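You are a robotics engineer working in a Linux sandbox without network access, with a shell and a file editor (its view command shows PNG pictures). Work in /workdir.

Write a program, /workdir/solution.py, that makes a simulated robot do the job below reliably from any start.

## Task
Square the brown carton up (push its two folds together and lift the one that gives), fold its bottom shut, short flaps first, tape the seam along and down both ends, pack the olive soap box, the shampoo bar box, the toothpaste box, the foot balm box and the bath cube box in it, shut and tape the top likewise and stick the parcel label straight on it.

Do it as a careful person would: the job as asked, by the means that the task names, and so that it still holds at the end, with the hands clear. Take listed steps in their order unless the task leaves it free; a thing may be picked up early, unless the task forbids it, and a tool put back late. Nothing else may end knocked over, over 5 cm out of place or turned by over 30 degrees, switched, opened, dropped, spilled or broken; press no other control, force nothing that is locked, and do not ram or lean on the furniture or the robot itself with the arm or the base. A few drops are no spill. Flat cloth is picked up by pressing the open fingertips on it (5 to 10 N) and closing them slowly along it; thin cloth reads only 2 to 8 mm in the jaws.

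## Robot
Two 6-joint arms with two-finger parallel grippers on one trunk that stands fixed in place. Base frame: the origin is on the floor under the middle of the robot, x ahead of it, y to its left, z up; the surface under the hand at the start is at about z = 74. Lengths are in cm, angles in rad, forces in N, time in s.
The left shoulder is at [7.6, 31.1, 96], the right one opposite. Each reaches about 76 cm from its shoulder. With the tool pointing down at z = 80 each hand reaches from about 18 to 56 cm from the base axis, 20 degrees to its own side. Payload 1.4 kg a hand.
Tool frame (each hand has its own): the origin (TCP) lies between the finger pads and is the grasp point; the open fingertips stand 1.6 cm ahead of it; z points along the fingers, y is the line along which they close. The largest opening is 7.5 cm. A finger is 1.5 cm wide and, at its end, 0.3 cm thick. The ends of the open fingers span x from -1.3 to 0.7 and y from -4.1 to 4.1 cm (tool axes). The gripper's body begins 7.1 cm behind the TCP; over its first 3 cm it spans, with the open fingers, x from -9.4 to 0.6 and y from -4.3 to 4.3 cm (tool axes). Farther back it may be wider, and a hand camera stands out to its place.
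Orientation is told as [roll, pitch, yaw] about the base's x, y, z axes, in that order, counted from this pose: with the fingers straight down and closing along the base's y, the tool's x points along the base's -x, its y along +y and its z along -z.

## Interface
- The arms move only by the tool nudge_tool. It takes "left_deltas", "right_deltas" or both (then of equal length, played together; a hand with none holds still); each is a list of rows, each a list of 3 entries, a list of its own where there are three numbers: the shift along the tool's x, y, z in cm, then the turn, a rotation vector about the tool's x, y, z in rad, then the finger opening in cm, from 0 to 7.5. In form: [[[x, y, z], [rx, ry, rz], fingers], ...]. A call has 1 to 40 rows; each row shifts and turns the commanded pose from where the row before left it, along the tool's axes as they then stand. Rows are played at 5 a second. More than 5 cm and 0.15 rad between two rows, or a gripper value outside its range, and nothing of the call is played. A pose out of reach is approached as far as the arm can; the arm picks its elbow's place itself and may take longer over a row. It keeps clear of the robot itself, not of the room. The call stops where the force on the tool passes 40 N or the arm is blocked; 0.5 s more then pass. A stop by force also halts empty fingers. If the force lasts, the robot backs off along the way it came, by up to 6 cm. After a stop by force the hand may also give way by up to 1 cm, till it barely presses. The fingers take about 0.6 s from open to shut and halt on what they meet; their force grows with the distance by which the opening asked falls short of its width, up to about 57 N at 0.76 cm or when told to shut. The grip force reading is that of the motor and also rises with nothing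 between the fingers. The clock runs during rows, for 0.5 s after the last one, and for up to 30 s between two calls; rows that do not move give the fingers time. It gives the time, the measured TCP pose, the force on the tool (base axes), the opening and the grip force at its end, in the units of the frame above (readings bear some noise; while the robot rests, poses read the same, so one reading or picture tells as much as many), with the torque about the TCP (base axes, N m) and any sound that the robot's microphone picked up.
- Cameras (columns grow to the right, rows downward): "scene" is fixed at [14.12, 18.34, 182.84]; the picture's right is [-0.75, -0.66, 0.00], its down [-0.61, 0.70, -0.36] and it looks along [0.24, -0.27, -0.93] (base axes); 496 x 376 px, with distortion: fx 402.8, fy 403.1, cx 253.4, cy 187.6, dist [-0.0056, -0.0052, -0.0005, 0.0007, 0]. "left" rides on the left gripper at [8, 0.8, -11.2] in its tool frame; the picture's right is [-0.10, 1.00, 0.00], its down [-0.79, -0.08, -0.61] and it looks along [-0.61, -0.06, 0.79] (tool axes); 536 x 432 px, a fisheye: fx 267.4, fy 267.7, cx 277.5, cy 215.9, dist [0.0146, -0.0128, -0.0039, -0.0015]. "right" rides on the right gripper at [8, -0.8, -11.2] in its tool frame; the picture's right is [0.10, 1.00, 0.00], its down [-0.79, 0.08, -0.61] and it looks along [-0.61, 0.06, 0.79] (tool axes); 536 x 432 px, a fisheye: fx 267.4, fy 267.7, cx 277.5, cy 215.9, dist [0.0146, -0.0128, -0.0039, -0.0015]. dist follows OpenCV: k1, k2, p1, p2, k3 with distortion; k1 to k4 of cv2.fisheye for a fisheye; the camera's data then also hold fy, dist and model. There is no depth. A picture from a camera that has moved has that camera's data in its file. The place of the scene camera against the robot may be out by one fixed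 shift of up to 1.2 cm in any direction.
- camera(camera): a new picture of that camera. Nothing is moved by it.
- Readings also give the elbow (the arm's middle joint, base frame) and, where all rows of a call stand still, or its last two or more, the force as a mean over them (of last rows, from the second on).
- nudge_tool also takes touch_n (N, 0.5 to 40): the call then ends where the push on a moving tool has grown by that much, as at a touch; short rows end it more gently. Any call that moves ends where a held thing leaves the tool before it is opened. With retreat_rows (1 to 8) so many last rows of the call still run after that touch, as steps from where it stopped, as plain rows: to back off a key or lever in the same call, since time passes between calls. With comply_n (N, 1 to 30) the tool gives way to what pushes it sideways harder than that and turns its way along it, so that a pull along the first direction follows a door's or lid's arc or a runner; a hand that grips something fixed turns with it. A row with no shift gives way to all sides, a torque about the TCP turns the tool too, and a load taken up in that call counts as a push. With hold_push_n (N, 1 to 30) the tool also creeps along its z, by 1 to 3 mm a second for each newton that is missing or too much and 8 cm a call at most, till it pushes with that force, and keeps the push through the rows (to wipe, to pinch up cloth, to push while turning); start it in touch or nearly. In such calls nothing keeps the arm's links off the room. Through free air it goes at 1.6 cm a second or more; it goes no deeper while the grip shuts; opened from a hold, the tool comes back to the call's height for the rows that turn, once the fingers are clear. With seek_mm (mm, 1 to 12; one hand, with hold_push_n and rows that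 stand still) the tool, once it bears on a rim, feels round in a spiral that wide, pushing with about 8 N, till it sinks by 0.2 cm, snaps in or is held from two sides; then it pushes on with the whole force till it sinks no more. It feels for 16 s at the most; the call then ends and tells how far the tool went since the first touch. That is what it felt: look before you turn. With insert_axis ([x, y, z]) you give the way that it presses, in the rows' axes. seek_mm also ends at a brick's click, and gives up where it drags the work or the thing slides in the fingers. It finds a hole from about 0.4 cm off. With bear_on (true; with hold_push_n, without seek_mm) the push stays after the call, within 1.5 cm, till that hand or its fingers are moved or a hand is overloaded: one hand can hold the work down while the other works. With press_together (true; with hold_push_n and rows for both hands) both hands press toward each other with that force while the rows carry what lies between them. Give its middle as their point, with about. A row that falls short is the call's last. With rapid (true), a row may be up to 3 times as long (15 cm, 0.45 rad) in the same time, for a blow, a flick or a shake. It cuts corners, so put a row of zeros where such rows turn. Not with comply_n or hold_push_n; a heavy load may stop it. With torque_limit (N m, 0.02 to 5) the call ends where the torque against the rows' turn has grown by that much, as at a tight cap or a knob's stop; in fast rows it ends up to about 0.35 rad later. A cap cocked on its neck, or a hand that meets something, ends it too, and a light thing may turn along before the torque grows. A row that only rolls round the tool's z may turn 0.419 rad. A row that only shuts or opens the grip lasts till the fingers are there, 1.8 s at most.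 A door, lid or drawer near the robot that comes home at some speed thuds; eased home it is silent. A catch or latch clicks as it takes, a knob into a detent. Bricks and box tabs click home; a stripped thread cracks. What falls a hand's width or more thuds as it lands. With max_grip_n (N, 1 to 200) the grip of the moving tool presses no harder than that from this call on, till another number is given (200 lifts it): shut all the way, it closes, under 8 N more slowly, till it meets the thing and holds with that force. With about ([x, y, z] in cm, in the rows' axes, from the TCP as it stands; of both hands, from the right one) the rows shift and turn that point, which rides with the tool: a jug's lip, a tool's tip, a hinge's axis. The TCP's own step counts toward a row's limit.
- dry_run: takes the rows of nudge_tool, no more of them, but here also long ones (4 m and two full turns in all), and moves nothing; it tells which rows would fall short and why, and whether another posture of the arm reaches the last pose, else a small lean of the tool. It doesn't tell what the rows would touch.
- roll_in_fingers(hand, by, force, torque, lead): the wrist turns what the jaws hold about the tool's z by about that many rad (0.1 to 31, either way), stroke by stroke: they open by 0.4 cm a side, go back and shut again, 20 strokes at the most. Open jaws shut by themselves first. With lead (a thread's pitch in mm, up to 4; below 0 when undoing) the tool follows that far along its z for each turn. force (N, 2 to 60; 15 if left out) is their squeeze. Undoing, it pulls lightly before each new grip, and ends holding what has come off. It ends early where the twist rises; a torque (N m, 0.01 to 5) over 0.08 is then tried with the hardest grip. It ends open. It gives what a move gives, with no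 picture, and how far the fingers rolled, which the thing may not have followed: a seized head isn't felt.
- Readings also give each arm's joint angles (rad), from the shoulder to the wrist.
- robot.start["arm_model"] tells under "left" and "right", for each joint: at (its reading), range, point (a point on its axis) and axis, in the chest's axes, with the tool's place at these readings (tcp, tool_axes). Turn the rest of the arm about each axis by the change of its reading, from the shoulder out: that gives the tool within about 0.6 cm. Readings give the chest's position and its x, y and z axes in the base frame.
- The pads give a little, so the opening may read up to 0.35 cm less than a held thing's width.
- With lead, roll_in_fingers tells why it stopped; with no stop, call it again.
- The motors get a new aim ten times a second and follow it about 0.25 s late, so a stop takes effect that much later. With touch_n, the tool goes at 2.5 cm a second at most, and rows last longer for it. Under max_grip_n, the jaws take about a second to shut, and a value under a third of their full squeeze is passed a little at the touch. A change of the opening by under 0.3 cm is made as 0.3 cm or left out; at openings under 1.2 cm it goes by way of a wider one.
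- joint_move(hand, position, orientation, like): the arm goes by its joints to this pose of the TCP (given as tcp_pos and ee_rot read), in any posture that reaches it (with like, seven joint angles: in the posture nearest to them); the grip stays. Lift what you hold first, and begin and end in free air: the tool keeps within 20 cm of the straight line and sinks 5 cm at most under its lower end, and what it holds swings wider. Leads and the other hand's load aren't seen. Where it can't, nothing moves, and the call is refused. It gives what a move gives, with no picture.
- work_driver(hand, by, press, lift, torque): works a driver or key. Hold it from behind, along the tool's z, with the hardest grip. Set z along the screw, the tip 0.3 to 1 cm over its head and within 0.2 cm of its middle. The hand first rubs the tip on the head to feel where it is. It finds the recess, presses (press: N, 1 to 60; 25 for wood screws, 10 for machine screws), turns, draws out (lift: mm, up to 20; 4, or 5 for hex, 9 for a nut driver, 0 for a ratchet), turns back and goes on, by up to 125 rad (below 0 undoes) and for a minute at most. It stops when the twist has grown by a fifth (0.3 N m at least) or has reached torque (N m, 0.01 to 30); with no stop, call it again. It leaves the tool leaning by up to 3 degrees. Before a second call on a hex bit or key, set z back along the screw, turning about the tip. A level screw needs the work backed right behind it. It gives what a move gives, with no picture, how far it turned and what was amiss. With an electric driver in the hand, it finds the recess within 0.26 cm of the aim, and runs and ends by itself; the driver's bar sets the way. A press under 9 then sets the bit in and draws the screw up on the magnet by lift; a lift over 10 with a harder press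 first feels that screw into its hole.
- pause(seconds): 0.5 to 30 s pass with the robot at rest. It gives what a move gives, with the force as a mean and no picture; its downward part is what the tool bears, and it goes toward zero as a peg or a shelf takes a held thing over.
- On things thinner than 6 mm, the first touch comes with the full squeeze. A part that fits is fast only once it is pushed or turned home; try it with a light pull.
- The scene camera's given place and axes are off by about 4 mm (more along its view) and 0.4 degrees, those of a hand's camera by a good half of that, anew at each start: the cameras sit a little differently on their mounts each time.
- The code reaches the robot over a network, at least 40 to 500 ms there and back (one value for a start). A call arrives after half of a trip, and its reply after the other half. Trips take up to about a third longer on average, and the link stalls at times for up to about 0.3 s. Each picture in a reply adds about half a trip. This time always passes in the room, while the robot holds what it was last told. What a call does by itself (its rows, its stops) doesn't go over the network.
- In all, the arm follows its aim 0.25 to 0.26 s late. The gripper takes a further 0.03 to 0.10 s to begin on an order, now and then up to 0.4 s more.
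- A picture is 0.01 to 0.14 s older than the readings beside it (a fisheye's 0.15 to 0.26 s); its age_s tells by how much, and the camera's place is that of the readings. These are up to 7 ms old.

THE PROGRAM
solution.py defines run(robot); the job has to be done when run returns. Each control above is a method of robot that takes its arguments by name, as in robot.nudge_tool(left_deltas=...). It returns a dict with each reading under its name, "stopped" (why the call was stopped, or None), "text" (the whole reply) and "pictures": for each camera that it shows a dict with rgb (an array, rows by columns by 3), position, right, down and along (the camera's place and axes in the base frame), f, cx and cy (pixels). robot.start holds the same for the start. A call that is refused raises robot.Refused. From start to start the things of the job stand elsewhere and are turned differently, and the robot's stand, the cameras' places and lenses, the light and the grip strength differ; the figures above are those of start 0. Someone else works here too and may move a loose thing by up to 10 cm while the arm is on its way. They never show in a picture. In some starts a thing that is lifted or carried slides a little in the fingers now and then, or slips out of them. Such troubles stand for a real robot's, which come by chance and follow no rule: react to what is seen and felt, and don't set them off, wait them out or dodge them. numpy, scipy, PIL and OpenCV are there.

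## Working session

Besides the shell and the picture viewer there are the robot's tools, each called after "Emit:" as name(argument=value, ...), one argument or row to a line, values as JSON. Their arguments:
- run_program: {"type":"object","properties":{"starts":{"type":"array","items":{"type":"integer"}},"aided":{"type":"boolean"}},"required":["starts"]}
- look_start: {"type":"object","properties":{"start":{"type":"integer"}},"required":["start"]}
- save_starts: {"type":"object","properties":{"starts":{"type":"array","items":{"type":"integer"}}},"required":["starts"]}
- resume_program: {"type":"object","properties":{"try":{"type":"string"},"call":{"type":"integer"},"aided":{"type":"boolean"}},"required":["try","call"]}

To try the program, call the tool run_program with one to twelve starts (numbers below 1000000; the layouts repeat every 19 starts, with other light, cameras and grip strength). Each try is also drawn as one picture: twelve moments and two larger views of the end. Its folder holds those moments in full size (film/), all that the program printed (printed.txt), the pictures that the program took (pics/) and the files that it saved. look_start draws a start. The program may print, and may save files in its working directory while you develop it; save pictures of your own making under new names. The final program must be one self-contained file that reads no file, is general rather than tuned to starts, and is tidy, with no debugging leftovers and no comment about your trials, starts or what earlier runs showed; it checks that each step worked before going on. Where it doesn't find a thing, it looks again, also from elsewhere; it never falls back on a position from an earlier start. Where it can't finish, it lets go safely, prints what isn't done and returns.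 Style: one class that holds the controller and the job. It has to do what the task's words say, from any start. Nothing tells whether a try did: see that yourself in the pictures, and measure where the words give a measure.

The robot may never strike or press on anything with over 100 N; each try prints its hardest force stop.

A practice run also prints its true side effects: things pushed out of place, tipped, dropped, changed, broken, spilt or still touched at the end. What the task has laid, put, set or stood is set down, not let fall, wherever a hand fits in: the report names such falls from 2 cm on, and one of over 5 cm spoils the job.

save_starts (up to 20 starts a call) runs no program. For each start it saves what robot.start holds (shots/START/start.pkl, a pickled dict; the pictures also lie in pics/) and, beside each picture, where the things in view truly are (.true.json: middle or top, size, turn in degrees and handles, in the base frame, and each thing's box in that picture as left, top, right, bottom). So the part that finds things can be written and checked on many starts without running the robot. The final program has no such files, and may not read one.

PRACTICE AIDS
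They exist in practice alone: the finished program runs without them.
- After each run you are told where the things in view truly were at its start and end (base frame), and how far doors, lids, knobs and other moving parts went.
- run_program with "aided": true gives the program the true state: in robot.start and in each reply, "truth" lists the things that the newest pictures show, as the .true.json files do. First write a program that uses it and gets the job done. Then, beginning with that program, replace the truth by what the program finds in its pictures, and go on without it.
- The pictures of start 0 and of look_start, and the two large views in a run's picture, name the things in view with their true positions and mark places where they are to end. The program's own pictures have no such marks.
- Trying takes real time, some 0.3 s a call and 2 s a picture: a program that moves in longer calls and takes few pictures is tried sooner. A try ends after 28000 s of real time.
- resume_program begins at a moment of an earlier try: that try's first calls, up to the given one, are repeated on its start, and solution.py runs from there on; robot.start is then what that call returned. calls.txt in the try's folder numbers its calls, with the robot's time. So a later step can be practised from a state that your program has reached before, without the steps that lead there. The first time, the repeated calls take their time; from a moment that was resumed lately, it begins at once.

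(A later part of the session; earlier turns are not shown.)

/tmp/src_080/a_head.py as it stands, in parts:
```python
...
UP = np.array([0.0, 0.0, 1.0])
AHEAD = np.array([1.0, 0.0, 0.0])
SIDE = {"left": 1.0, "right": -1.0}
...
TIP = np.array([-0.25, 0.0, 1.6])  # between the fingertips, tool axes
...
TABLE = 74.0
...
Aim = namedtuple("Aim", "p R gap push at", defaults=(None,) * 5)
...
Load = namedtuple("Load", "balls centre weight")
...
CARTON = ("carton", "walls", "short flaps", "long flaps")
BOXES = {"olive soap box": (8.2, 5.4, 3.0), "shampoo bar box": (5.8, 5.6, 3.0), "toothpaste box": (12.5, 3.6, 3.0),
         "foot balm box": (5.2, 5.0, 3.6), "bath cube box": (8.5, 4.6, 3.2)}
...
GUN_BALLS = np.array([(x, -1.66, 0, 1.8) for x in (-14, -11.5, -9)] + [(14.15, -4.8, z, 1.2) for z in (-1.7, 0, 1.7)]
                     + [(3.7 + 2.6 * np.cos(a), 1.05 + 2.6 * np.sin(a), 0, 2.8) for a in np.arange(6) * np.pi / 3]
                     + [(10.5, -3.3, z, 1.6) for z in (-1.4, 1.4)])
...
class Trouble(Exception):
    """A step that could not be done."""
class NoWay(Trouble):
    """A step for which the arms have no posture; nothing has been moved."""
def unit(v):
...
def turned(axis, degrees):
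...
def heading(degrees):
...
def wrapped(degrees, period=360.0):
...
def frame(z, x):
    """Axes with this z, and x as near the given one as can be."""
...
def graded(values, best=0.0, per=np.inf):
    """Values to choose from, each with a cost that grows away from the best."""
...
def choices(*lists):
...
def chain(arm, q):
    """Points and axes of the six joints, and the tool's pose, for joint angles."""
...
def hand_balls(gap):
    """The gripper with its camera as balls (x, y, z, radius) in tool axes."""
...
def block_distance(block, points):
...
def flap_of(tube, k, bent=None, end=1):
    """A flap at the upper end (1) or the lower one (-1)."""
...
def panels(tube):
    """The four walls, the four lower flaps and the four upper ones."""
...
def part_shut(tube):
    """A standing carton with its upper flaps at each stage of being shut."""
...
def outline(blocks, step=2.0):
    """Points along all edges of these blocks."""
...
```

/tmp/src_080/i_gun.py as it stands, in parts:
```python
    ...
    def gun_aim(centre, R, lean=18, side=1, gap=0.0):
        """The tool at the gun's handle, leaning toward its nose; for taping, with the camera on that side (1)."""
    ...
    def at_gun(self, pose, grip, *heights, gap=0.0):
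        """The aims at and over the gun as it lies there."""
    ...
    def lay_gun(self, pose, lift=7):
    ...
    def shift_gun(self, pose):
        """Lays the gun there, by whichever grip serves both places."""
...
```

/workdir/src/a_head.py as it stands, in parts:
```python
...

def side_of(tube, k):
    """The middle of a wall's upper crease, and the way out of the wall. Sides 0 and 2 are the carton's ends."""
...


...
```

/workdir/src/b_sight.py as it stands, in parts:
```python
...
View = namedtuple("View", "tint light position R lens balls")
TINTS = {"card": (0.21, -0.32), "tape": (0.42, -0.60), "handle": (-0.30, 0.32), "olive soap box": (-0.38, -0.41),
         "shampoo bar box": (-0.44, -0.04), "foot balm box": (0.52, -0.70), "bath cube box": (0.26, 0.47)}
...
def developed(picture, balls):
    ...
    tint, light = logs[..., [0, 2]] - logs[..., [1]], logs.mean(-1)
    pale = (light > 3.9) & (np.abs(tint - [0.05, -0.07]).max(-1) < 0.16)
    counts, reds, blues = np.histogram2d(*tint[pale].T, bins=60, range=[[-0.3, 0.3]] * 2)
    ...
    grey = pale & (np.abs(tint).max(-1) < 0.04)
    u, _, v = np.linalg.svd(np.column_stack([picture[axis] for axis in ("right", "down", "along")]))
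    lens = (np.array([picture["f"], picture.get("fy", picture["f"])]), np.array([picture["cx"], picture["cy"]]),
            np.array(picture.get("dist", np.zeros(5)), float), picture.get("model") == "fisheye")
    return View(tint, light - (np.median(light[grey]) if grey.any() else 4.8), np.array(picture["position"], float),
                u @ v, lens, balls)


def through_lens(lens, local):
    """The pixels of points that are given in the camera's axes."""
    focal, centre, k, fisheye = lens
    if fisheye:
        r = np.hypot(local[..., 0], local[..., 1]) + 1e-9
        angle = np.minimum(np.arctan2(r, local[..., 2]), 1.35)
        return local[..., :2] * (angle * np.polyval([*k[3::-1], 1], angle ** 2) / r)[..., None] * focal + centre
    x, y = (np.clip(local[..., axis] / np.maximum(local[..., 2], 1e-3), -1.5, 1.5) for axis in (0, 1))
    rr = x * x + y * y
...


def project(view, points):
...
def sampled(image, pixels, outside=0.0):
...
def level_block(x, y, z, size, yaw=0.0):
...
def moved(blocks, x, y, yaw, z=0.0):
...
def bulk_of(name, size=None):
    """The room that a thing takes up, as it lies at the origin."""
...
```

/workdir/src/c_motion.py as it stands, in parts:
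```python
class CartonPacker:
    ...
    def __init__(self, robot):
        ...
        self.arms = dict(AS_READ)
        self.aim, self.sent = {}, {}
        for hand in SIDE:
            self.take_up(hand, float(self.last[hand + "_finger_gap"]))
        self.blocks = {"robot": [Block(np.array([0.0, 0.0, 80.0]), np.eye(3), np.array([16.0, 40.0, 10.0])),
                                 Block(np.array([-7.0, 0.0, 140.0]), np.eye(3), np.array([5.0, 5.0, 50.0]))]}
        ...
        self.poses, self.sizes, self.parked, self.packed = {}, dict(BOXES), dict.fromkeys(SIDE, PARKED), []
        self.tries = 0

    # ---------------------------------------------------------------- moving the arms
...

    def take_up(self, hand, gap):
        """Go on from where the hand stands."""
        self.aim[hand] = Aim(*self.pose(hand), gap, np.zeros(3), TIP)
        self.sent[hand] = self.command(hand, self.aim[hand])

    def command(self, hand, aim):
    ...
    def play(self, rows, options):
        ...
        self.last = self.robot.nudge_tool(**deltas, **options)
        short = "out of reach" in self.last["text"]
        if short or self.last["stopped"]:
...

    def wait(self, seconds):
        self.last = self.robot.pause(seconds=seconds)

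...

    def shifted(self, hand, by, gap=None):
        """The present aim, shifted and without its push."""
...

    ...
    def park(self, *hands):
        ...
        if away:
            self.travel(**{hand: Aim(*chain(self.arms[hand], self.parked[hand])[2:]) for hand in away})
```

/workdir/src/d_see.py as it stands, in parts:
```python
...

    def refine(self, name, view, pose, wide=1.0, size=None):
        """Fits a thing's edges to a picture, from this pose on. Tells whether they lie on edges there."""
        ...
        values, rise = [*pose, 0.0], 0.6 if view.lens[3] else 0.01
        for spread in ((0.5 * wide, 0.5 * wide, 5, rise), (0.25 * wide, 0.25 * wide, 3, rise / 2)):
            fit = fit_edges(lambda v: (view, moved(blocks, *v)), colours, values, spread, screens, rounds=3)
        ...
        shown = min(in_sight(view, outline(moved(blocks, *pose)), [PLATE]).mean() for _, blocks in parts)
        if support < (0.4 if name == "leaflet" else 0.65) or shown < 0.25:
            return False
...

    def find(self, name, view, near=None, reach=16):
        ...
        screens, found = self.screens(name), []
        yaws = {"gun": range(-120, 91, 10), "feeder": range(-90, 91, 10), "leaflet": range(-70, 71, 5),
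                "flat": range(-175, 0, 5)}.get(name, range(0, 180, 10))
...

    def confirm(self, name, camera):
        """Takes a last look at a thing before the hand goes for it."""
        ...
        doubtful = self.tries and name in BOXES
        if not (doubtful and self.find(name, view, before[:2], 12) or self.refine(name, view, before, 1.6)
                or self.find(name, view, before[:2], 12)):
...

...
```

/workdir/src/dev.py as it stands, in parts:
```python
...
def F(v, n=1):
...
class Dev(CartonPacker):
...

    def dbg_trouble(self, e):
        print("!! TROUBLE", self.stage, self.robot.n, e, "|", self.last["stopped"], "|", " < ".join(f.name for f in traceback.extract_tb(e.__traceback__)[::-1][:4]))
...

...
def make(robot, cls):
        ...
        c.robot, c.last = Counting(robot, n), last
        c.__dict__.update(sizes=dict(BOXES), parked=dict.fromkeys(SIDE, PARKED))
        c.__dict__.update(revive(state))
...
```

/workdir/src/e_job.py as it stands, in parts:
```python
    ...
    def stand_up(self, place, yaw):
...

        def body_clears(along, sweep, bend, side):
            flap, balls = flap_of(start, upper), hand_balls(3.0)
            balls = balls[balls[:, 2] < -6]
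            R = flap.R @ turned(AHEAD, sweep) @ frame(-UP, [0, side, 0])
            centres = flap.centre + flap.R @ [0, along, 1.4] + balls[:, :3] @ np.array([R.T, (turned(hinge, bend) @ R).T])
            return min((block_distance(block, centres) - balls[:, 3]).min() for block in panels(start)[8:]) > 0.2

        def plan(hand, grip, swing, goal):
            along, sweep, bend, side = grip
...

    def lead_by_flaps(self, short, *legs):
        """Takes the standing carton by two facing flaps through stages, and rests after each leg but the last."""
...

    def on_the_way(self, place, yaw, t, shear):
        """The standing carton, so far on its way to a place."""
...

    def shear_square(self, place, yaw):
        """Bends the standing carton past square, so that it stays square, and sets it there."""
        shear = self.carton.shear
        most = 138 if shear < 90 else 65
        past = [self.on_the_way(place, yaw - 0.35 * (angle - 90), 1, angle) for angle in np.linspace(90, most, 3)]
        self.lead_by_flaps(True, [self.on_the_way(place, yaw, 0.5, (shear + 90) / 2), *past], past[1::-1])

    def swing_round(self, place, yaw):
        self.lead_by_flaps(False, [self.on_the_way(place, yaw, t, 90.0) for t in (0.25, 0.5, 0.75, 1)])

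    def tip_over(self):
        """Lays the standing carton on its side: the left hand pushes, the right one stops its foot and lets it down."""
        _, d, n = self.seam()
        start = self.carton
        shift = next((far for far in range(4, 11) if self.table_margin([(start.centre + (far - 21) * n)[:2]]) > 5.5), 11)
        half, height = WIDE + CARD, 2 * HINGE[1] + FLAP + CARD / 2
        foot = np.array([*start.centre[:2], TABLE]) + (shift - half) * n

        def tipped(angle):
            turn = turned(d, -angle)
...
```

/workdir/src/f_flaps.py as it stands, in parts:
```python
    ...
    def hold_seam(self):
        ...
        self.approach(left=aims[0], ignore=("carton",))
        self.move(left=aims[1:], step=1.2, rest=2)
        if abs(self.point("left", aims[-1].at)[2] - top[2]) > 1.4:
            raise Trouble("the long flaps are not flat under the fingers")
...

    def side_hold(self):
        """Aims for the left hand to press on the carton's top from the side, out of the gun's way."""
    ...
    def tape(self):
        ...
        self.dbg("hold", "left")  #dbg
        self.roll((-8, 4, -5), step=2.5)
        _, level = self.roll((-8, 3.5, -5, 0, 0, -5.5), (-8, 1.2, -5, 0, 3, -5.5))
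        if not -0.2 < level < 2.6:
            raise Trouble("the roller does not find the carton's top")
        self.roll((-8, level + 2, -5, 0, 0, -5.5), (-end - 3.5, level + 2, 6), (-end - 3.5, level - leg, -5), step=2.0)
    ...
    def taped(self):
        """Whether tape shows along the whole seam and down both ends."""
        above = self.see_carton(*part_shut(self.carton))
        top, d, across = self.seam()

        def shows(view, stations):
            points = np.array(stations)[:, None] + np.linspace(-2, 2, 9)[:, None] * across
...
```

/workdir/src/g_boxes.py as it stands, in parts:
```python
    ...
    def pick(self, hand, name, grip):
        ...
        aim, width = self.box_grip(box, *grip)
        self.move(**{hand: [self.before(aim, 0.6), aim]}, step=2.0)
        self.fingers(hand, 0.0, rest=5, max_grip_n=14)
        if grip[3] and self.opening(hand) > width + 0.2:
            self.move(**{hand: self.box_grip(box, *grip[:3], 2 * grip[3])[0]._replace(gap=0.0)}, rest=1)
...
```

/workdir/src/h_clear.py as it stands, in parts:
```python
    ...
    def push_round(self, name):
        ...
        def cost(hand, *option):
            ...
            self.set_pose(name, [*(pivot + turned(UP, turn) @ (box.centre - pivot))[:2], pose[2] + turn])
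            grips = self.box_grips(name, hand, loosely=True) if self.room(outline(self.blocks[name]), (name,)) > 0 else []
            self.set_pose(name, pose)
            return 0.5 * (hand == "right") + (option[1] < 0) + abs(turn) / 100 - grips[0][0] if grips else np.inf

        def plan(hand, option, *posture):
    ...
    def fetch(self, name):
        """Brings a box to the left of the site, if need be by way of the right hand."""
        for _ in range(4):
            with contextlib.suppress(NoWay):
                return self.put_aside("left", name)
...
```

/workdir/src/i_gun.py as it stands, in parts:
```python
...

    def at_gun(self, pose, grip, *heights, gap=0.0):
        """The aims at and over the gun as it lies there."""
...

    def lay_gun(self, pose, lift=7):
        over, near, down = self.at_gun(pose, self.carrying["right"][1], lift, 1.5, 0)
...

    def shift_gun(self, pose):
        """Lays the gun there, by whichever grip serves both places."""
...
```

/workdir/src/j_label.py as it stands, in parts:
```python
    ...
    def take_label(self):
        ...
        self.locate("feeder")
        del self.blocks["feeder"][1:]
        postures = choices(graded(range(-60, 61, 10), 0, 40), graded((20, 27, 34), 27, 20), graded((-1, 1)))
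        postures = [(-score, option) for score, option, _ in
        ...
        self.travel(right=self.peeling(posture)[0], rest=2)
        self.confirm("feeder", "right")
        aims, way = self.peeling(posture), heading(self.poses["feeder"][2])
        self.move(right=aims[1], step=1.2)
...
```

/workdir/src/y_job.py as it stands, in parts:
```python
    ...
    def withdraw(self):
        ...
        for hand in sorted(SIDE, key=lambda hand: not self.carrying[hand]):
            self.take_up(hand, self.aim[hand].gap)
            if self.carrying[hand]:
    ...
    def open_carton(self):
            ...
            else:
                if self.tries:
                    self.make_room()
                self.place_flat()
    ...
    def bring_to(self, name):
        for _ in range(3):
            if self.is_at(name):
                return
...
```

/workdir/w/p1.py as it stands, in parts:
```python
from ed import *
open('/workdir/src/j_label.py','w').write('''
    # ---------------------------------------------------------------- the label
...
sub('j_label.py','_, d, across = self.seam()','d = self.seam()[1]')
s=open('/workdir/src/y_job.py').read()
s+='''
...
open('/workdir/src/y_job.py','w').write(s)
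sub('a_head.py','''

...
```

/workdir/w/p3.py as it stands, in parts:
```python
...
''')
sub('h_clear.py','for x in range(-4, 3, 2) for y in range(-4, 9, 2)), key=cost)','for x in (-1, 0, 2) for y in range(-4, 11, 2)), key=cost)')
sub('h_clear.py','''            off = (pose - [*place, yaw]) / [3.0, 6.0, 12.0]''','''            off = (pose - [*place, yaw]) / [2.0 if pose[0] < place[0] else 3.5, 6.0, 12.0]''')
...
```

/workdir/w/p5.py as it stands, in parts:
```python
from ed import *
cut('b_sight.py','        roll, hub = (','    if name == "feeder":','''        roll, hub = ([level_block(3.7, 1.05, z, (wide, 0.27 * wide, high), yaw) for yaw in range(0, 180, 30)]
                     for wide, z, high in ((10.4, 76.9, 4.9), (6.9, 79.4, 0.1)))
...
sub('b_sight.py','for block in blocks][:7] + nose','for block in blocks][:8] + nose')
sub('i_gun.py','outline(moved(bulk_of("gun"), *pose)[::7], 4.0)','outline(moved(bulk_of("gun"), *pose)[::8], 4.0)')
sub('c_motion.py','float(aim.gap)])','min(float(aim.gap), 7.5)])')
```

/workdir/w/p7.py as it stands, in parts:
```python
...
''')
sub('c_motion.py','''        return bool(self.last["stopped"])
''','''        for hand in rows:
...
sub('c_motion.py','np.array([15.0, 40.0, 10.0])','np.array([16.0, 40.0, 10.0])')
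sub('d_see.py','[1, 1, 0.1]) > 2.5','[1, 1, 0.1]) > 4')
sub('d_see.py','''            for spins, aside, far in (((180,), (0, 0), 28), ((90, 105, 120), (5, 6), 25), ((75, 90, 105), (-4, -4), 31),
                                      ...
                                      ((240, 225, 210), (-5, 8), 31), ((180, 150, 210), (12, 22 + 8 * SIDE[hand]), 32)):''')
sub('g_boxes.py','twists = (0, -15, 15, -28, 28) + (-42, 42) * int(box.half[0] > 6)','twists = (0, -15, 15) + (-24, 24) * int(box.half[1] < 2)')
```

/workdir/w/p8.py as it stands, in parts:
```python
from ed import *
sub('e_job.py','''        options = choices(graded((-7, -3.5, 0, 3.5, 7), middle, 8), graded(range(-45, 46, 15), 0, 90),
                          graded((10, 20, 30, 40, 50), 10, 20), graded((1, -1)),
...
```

```bash
cd /workdir/w; rm -rf /tmp/src_086; cp -r ../src /tmp/src_086; cat > /tmp/p.py <<'EOF'
from ed import *
# grey reference
cut('b_sight.py','    pale = (light > 3.9)','def through_lens','''    u, _, v = np.linalg.svd(np.column_stack([picture[axis] for axis in ("right", "down", "along")]))
    lens = (np.array([picture["f"], picture.get("fy", picture["f"])]), np.array([picture["cx"], picture["cy"]]),
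            np.array(picture.get("dist", np.zeros(5)), float), picture.get("model") == "fisheye")
    view = View(tint, light, np.array(picture["position"], float), u @ v, lens, balls)
    pale = (light > 3.9) & (np.abs(tint - [0.05, -0.07]).max(-1) < 0.16)
    if not lens[3]:
        pale &= shadow_of(view, [level_block(48, -12, TABLE, (56, 120, 0))]) > 0
    counts, reds, blues = np.histogram2d(*tint[pale].T, bins=60, range=[[-0.3, 0.3]] * 2)
    red, blue = np.unravel_index(ndimage.gaussian_filter(counts, 1.5).argmax(), counts.shape)
    tint -= np.array([reds[red], blues[blue]], np.float32) + 0.005
    grey = pale & (np.abs(tint).max(-1) < 0.04)
    return view._replace(tint=tint, light=light - (np.median(light[grey]) if grey.any() else 4.8))


''')
# sync
sub('c_motion.py','''    def take_up(self, hand, gap):
        """Go on from where the hand stands."""
        self.aim[hand] = Aim(*self.pose(hand), gap, np.zeros(3), TIP)
        self.sent[hand] = self.command(hand, self.aim[hand])
''','''    def take_up(self, hand, reset=True):
        """Goes on from where the hand stands; `reset`: as the robot's own commanded pose does."""
        self.aim[hand] = Aim(*self.pose(hand), self.aim[hand].gap, np.zeros(3), TIP)
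        if reset:
            self.sent[hand] = self.command(hand, self.aim[hand])
''')
sub('c_motion.py','''        self.aim, self.sent = {}, {}
        for hand in SIDE:
            self.take_up(hand, float(self.last[hand + "_finger_gap"]))
''','''        self.aim, self.sent = {hand: Aim(gap=self.opening(hand)) for hand in SIDE}, {}
        for hand in SIDE:
            self.take_up(hand)
''')
cut('c_motion.py','        short = "out of reach" in','    def wait(','''        short, stop = re.search(r".*out of reach.*", self.last["text"]), self.last["stopped"] or ""
        lost = [(hand, self.carrying[hand][0]) for hand in SIDE if self.carrying[hand] and f"({hand} hand): the held" in stop]
        for hand, _ in lost:
            self.held[hand] = self.carrying[hand] = None
        for hand in SIDE if stop else rows if short else ():
            self.take_up(hand)
        if lost or short:
            raise Trouble(f"the {lost[0][1]} has slipped out of the fingers" if lost else "a move fell short: " + short.group())
        return bool(stop)

''')
sub('c_motion.py','''            self.travel(**{hand: Aim(*chain(self.arms[hand], self.parked[hand])[2:]) for hand in away})
''','''            self.travel(**{hand: Aim(*chain(self.arms[hand], self.parked[hand])[2:]) for hand in away})
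        for hand in away:
            if np.linalg.norm(self.pose(hand)[0] - self.aim[hand].p) > 2.5:
                self.wait(1)
                print("!! RESYNC", hand, F(self.pose(hand)[0] - self.aim[hand].p))  #dbg
                self.take_up(hand)
''')
sub('c_motion.py','''    def shifted(self''','''    def come_down(self, hand):
        """Makes up for the height that the joints' friction has left a hand short of its aim."""
        high = self.pose(hand)[0][2] - self.aim[hand].p[2]
        if high > 0.6:
            with contextlib.suppress(Trouble):
                self.move(**{hand: self.shifted(hand, -min(high, 1.5) * UP)})
            print("      came down", F([high, self.pose(hand)[0][2] - self.aim[hand].p[2] - min(high, 1.5)], 2))  #dbg

    def shifted(self''')
sub('y_job.py','self.take_up(hand, self.aim[hand].gap)','self.take_up(hand, reset=False)')
sub('g_boxes.py','''        self.move(**{hand: [self.before(aim, 0.6), aim]}, step=2.0)
''','''        self.move(**{hand: [self.before(aim, 0.6), aim]}, step=2.0)
        self.come_down(hand)
''')
# push_round
sub('h_clear.py','''            grips = self.box_grips(name, hand, loosely=True) if self.room(outline(self.blocks[name]), (name,)) > 0 else []
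            self.set_pose(name, pose)
            return 0.5 * (hand == "right") + (option[1] < 0) + abs(turn) / 100 - grips[0][0] if grips else np.inf
''','''            cramped = max(-self.room(outline(self.blocks[name]), (name,)), 0)
            grips = self.box_grips(name, hand, loosely=True) if cramped < 1.7 else []
            self.set_pose(name, pose)
            return 0.5 * (hand == "right") + (option[1] < 0) + abs(turn) / 100 + 2 * cramped - grips[0][0] if grips else np.inf
''')
# flaps
cut('e_job.py','    def lead_by_flaps','    def on_the_way','''    def lead_by_flaps(self, short, *legs, alone=False):
        """Takes the standing carton through stages by two facing flaps, or by one alone, and rests between the legs."""
        start, stages = self.carton, [tube for leg in legs for tube in leg]
        sides = self.ends(stages[len(stages) // 2 - 1], 0 if short else 1)

        def grasp(grip, tube, gap, back=0.0):
            k, side, sweep, offset, bend = grip
            crease, (out, along, up) = side_of(tube, k)[0], flap_of(tube, k, -bend).R.T
            R = turned(along, 1.4 * back * (bend > 0)) @ turned(out, sweep) @ frame(-up, side * along)
            return Aim(crease + offset * along + 5.8 * up - bend * 0.1 * (gap > 0) * out + back * UP, R, gap)

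        def plan(_, *grip):
            return [grasp(grip, start, 4.5, 4.8), grasp(grip, start, 4.5), *(grasp(grip, tube, 0.0) for tube in stages),
                    grasp(grip, stages[-1], 3.2), grasp(grip, stages[-1], 3.2, 4.8)]

        def grips(*ks):
            holds = choices(graded(ks), graded((1, -1)), graded(range(-70, 71, 10), 0, 60),
                            graded((0,) if short else (-7, -3.5, 0, 3.5, 7), 0, 30))
            holds = [(cost, hold) for cost, hold in holds if body_gap(grasp((*hold, 0), start, 4.5), panels(start)) > -0.4]
            return [(cost, (*hold, bend)) for cost, (hold, bend) in choices(holds, graded(range(0, 21, 5), 0, 20))]

        what = "take the carton by its flaps"
        if alone:
            chosen = dict([self.choose(SIDE, plan, grips(*sides.values()), what, ignore=CARTON)])
        else:
            chosen = self.choose_pair(plan, {hand: grips(sides[hand]) for hand in SIDE}, what, CARTON)
        aims = {hand: iter(plan(hand, *grip)) for hand, grip in chosen.items()}

        def following(count):
            return {hand: list(itertools.islice(aims[hand], count)) for hand in aims}

        self.approach(**following(1))
        self.move(**following(1), step=2.0)
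        self.move(**{hand: self.aim[hand]._replace(gap=0.0) for hand in aims}, rest=4, max_grip_n=45)
        self.dbg("gripped", *aims)  #dbg
        if min(self.opening(hand) for hand in aims) < 0.12:
            raise Trouble("the carton's flaps are not in the fingers")
        for leg in legs:
            if not self.move(**following(len(leg)), step=2.0, turn=0.08):
                raise Trouble("the carton does not follow the hands")
            self.dbg("led", *aims)  #dbg
            if leg is not legs[-1]:
                self.wait(10)
        self.move(**following(1), rest=2)
        self.move(**following(1), step=2.0)
        self.note(stages[-1])

''')
cut('e_job.py','    def shear_square','    def tip_over','''    def shear_square(self, place, yaw):
        """Bends the standing carton past square, so that it stays square, and sets it there."""
        shear = self.carton.shear
        most = 138 if shear < 90 else 65
        past = [self.on_the_way(place, yaw - 0.35 * (angle - 90), 1, angle) for angle in np.linspace(90, most, 3)]
        try:
            self.lead_by_flaps(True, [self.on_the_way(place, yaw, 0.5, (shear + 90) / 2), *past], past[1::-1])
        except NoWay:
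            self.swing_round(place, yaw)

    def swing_round(self, place, yaw):
        """Takes the standing carton to a place, or halfway where the arms reach no farther; if need be with one hand."""
        for alone, share in itertools.product((False, True), (1.0, 0.5)):
            with contextlib.suppress(NoWay):
                stages = [self.on_the_way(place, yaw, share * t, self.carton.shear) for t in (0.25, 0.5, 0.75, 1)]
                return self.lead_by_flaps(False, stages, alone=alone)
        raise NoWay("there is no way to take the carton by its flaps")

''')
cut('e_job.py','        def body_clears','        def plan(hand, grip, swing','''        def body_clears(along, sweep, bend, side):
            flap = flap_of(start, upper)
            R = flap.R @ turned(AHEAD, sweep) @ frame(-UP, [0, side, 0])
            return all(body_gap(Aim(flap.centre + flap.R @ [0, along, 1.4], turned(hinge, angle) @ R, 3.0), panels(start)[8:]) > 0.2
                       for angle in (0, bend))

''')
sub('a_head.py','def side_of(tube, k):','''def body_gap(aim, blocks):
    """How far the gripper's body keeps from these blocks."""
    balls = hand_balls(aim.gap)
    balls = balls[balls[:, 2] < -6]
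    return min((block_distance(block, aim.p + balls[:, :3] @ aim.R.T) - balls[:, 3]).min() for block in blocks)


def side_of(tube, k):''')
sub('y_job.py','''        for _ in range(3):
            if self.is_at(name):''','''        for _ in range(4):
            if self.is_at(name):''')
EOF
PYTHONPATH=.:$PYTHONPATH python3 /tmp/p.py; grep -n "take_up" ../src/*.py | cut -c1-140; sed -n 40,60p ../src/dev.py
```

```text
../src/c_motion.py:13:            self.take_up(hand)
../src/c_motion.py:37:    def take_up(self, hand, reset=True):
../src/c_motion.py:125:            self.take_up(hand)
../src/c_motion.py:349:                self.take_up(hand)
../src/y_job.py:18:            self.take_up(hand, reset=False)
    T = None
    fake = None

    def play(self, rows, options):
        qs = {h: inverse_kinematics(AS_READ[h], *(np.array([pose[k] for _, pose in rows[h]]) for k in (0, 1)))[0] if h in rows
              else inverse_kinematics(AS_READ[h], *self.sent[h])[0] for h in SIDE}
        qa = {h: self.solved(h, [a for a, _ in rows[h]])[0] if h in rows else self.joints(h) for h in SIDE}
        apart = [self.arms_apart("left", q["left"], q["right"]).min() + 1.5 for q in (qs, qa)]
        if min(apart) < 1.5:
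            print("   !! arms apart (cmd, aim)", F(apart))
        for h in rows:
            cen, rad = arm_balls(self.arms[h], qa[h], self.tool_balls(h, rows[h][0][0].gap))
            near = [(round(min((block_distance(b, cen) - rad).min() for b in bl), 1), nm) for nm, bl in self.blocks.items() if bl and nm in ("leaflet", "feeder", "robot") or bl and nm == "gun" and not any("gun" in f.name for f in traceback.extract_stack()) or bl and nm in BOXES and nm not in self.packed and h == "right"]
            if min(near)[0] < 0.5 and "pinch" not in str(options):
                self.warn(f"{h} {min(near)[0]} {min(near)[1]} in " + "<".join(f.name for f in traceback.extract_stack()[-3:-6:-1]))
        stopped = super().play(rows, options)
        if stopped:
            print(f"   ## STOP[{self.robot.n}]", self.last["stopped"], "in", "<".join(f.name for f in traceback.extract_stack()[-3:-6:-1]))
        return stopped

    def warn(self, text):
```

```bash
cd /workdir/w; cat > /tmp/p.py <<'EOF'
from ed import *
cut('i_gun.py','    def at_gun','    def lay_gun','''    def at_gun(self, pose, grip, *heights, gap=0.0, roll=0):
        """The aims at and over the gun as it lies there, with the tool rolled so far round its handle."""
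        aims = [self.gun_aim(np.array([*pose[:2], 76.9 + z]), turned(UP, pose[2]), *grip, gap) for z in heights]
        return [aim._replace(R=turned(heading(pose[2]), roll) @ aim.R) for aim in aims]

    def take_gun(self, grip=(18, 1), lift=8, roll=0):
        self.travel(right=self.at_gun(self.poses["gun"], grip, 8, gap=6.0, roll=roll), rest=2)
        self.confirm("gun", "right")
        if self.gun_home is None:
            self.gun_home = self.poses["gun"]
        self.move(right=self.at_gun(self.poses["gun"], grip, 4, 0, gap=6.0, roll=roll), step=2.0)
        self.come_down("right")
        self.fingers("right", 3.2, rest=1, max_grip_n=200)
        self.fingers("right", 0.0)
        self.dbg("gun", "right")  #dbg
        if not 1.8 < self.opening("right") < 2.6 + abs(roll) / 30:
            raise Trouble("the tape gun's handle is not in the fingers")
        hold = self.gun_aim(np.zeros(3), np.eye(3), *grip)
        balls = np.column_stack([(GUN_BALLS[:, :3] - hold.p) @ hold.R, GUN_BALLS[:, 3]])
        self.held["right"] = Load(balls, (np.array([1.0, 0.0, -0.3]) - hold.p) @ hold.R, 4.5)
        self.carrying["right"] = "gun", grip
        del self.blocks["gun"]
        self.move(right=self.at_gun(self.poses["gun"], grip, lift, roll=roll), step=2.0)

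''')
cut('i_gun.py','    def shift_gun',None,'''    def shift_gun(self, goal):
        """Lays the gun there by whichever grip serves both places, or turned only halfway where none does."""
        start = self.poses["gun"]
        halfway = np.array([*goal[:2], goal[2] + wrapped(start[2] - goal[2]) / 2])

        def plan(_, pose, hold):
            lean, side, roll = hold
            return [*self.at_gun(start, (lean, side), 8, 0, gap=6.0, roll=roll),
                    *self.at_gun(pose, (lean, side), 8 + abs(roll) / 8, 0, gap=6.0)]

        holds = choices(graded(range(-40, 51, 10), 20, 40), graded((-1, 1)), graded((-35, -20, 0, 20, 35), 0, 12))
        below = [*self.blocks["gun"], level_block(*start[:2], TABLE, (80, 80, 0))]
        holds = [(cost, hold) for cost, hold in holds if body_gap(plan("right", goal, hold)[1], below) > 0]
        poses = [(0, goal)] + [(3, halfway)] * bool(self.room(outline(moved(bulk_of("gun"), *halfway)), ("gun",)) > 0.5)
        pose, (*grip, roll) = self.choose(["right"], plan, choices(poses, holds), "move the tape gun",
                                          ignore=("gun", "table", *CARTON))[1]
        self.take_gun(grip, 4 + abs(roll) / 8, roll)
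        self.lay_gun(pose, 4 + abs(roll) / 8)

    def ready_gun(self):
        """Sees to it that the gun lies out of the way, and such that the hand can take it for taping."""
        def fits(pose, slack):
            points, aims = outline(moved(bulk_of("gun"), *pose)[::2], 4.0), self.at_gun(pose, (18, 1), 8, 0, gap=6.0)
            return (self.rate("right", aims, ("gun", "table", *CARTON))[0] > 0.02 + 0.06 * slack
                    and min(block_distance(site, points).min() for site in sites) > 2 * slack
                    and self.room(points, ("gun",)) > 3 * slack - 1
                    and (not slack or self.table_margin([pose[:2]]) > min(margin, 6)))

        home = self.poses["gun"] if self.gun_home is None else self.gun_home
        sites = [level_block(*self.site("flat")[0], TABLE, (36, 52, 20))]
        if self.carton.shear < 10:
            sites += self.flat_sweep(self.flat_place(("gun", *BOXES)))
        margin = self.table_margin([home[:2]])
        changes = choices(graded(range(-12, 13, 3), 0, 10), graded(range(-21, 10, 3), 0, 10), graded(range(0, 71, 5), 0, 40))
        for _ in range(2):
            if fits(self.poses["gun"], 0):
                return
            pose = next((home + change for slack in (1, 0.4) for _, change in changes if fits(home + change, slack)), None)
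            if pose is None:
                raise Trouble("there is no room for the tape gun")
            self.shift_gun(pose)

    def return_gun(self):
        """Lays the gun back where it was."""
        for _ in range(4):
            self.locate("gun")
            off = self.poses["gun"] - self.gun_home
            if np.hypot(*off[:2]) < 2.0 and abs(wrapped(off[2])) < 12:
                return
            self.shift_gun(self.gun_home)
        raise Trouble("the tape gun does not come to lie where it was")
''')
sub('d_see.py','''{"gun": range(-120, 91, 10), "feeder"''','''{"gun": range(-120, 240 if self.tries else 91, 10), "feeder"''')
sub('d_see.py','def refine(self, name, view, pose, wide=1.0, size=None):','def refine(self, name, view, pose, wide=1.0, size=None, turn=5.0):')
sub('d_see.py','((0.5 * wide, 0.5 * wide, 5, rise), (0.25 * wide, 0.25 * wide, 3, rise / 2))','((0.5 * wide, 0.5 * wide, turn, rise), (0.25 * wide, 0.25 * wide, 0.6 * turn, rise / 2))')
sub('d_see.py','''if support < (0.4 if name == "leaflet" else 0.65) or''','''if support < {"leaflet": 0.4, "feeder": 0.5}.get(name, 0.65) or''')
sub('d_see.py','def confirm(self, name, camera):','def confirm(self, name, camera, turn=5.0):')
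sub('d_see.py','self.refine(name, view, before, 1.6)','self.refine(name, view, before, 1.6, None, turn)')
sub('j_label.py','''        del self.blocks["feeder"][1:]
''','''        if any(self.look_at("right", np.array([*self.poses["feeder"][:2], 81.5]), far) for far in (26, 34)):
            self.confirm("feeder", "right")
        del self.blocks["feeder"][1:]
''')
sub('j_label.py','''        self.confirm("feeder", "right")
        aims, way''','''        self.confirm("feeder", "right", turn=0.2)
        aims, way''')
# tape
sub('f_flaps.py','''    def side_hold(self):''','''    def aim_roller(self):
        """Looks along the held seam with the left hand's camera, and makes up for how far the roller hangs beside it."""
        top, d, across = self.seam()
        view, aside = self.look("left"), np.arange(-6, 6.01, 0.1)

        def rows(image, middles):
            return sampled(image, project(view, np.array(middles)[:, None] + aside[:, None] * across))

        tape = rows(view.tint @ unit(TINTS["tape"]), [top - 8 * d + z * UP for z in np.arange(3.0, 6.1, 0.5)]) > 0.62
        middles = [aside[row].mean() for row in tape if 38 < row.sum() < 62]
        light = rows(view.light, [top + along * d for along in range(-6, 1)]).mean(0)
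        seam = aside[np.argmin(light - ndimage.median_filter(light, 15) + 0.02 * aside ** 2)]
        read = (self.point("right", self.aim["right"].at) - top) @ across
        print("      roller", F(tape.sum(1), 0), F(middles), "seam", F([seam, read, (light - ndimage.median_filter(light, 15)).min()], 2))  #dbg
        if len(middles) > 1:
            self.roller_offset = np.clip(seam + read - np.median(middles), -3, 3)

    def side_hold(self):''')
sub('f_flaps.py','''        self.roll((-8, 4, -5), step=2.5)
''','''        self.roll((-8, 4, -5), step=2.5)
        self.wait(0.5)
        self.aim_roller()
''')
sub('f_flaps.py','''        self.move(left=aims[1:], step=1.2, rest=2)
        if abs(self.point("left", aims[-1].at)''','''        self.creased = False
        self.move(left=aims[1:], step=1.2, rest=2)
        if abs(self.point("left", aims[-1].at)''')
sub('y_job.py','''        self.see_carton(*part_shut(self.carton))

    def tape_shut''','''        self.see_carton(*part_shut(self.carton))
        self.creased = True

    def tape_shut''')
sub('y_job.py','''        if self.tries:
            if min(self.carton.flaps) > 80''','''        if not self.creased:
            if min(self.carton.flaps) > 80''')
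sub('c_motion.py','        self.tries = 0\n','        self.tries, self.creased, self.roller_offset = 0, False, 0.0\n')
sub('../w/dry2.py','    def dbg_trouble','    def aim_roller(s): pass\n    def dbg_trouble')
sub('../w/dry3.py','sizes=dict(BOXES),','sizes=dict(BOXES), creased=True, roller_offset=0.0,')
EOF
PYTHONPATH=.:$PYTHONPATH python3 /tmp/p.py; cd ..; python3 build.py w/e42.py > /dev/null; sed -n '/^def make/,$p' src/dev.py; cat w/e42.py w/e44.py
```

```text
def make(robot, cls):
    if STATE:
        n, name, state, last = pickle.loads(zlib.decompress(base64.b64decode(STATE)))
        c = cls.__new__(cls)
        c.robot, c.last = Counting(robot, n), last
        c.__dict__.update(sizes=dict(BOXES), parked=dict.fromkeys(SIDE, PARKED))
        c.__dict__.update(revive(state))
        return c, name
    return cls(Counting(robot, 0)), None


NAMES = "survey room open fold1 tape1 turn p1 p2 p3 p4 p5 fold2 tape2 gun label".split()


def stages(robot, last="label"):
    c, stage = make(robot, Dev)
    import time
    for name, (_, step) in list(zip(NAMES, c.steps()))[NAMES.index(stage) + 1 if stage else 0:NAMES.index(last) + 1]:
        c.stage = name
        try:
            if not c.attempt(step):
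                _print("gave up", name); return c
        except Exception:
            print(traceback.format_exc()); _print("crash", name, c.robot.n); return c
        c.mark(name); print("   cpu", round(time.process_time()))
    _print("done")
    return c

def run(robot):
    stages(robot)

def run(robot):
    c, stage = make(robot, Dev)
    c.last = robot.start; c.robot.n = 302; c.stage = "x"
    for h in SIDE: c.take_up(h, c.opening(h))
    def step():
        if not c.tries: raise Trouble("test")
        c.pack_box("olive soap box")
    _print(c.attempt(step))
```

```bash
cd /workdir; wc -l src/*.py; cat build.py
```

```text
   295 src/a_head.py
   315 src/b_sight.py
   349 src/c_motion.py
   277 src/d_see.py
   243 src/dev.py
   282 src/e_job.py
   328 src/f_flaps.py
   161 src/g_boxes.py
   186 src/h_clear.py
    96 src/i_gun.py
    95 src/j_label.py
   195 src/y_job.py
     4 src/z_run.py
  2826 total
"""usage: build.py extra.py [state.pkl]   (dev build)  |  build.py final"""
import sys, glob, base64, zlib, pickle
parts = sorted(glob.glob('/workdir/src/[a-y]_*.py'))
s = "".join(open(p).read() for p in parts)
if sys.argv[1] == 'final':
    s += open('/workdir/src/z_run.py').read()
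    s = ''.join(l for l in s.splitlines(True) if '#dbg' not in l)
else:
    st = ''
    if len(sys.argv) > 2:
        raw = open(sys.argv[2], 'rb').read()
        st = base64.b64encode(zlib.compress(raw)).decode()
        print('resume at call', pickle.loads(raw)[:2])
    s += open('/workdir/src/dev.py').read() + f"\nSTATE = '{st}'\n" + open(sys.argv[1]).read()
compile(s, 'solution.py', 'exec')
open('/workdir/solution.py', 'w').write(s)
```

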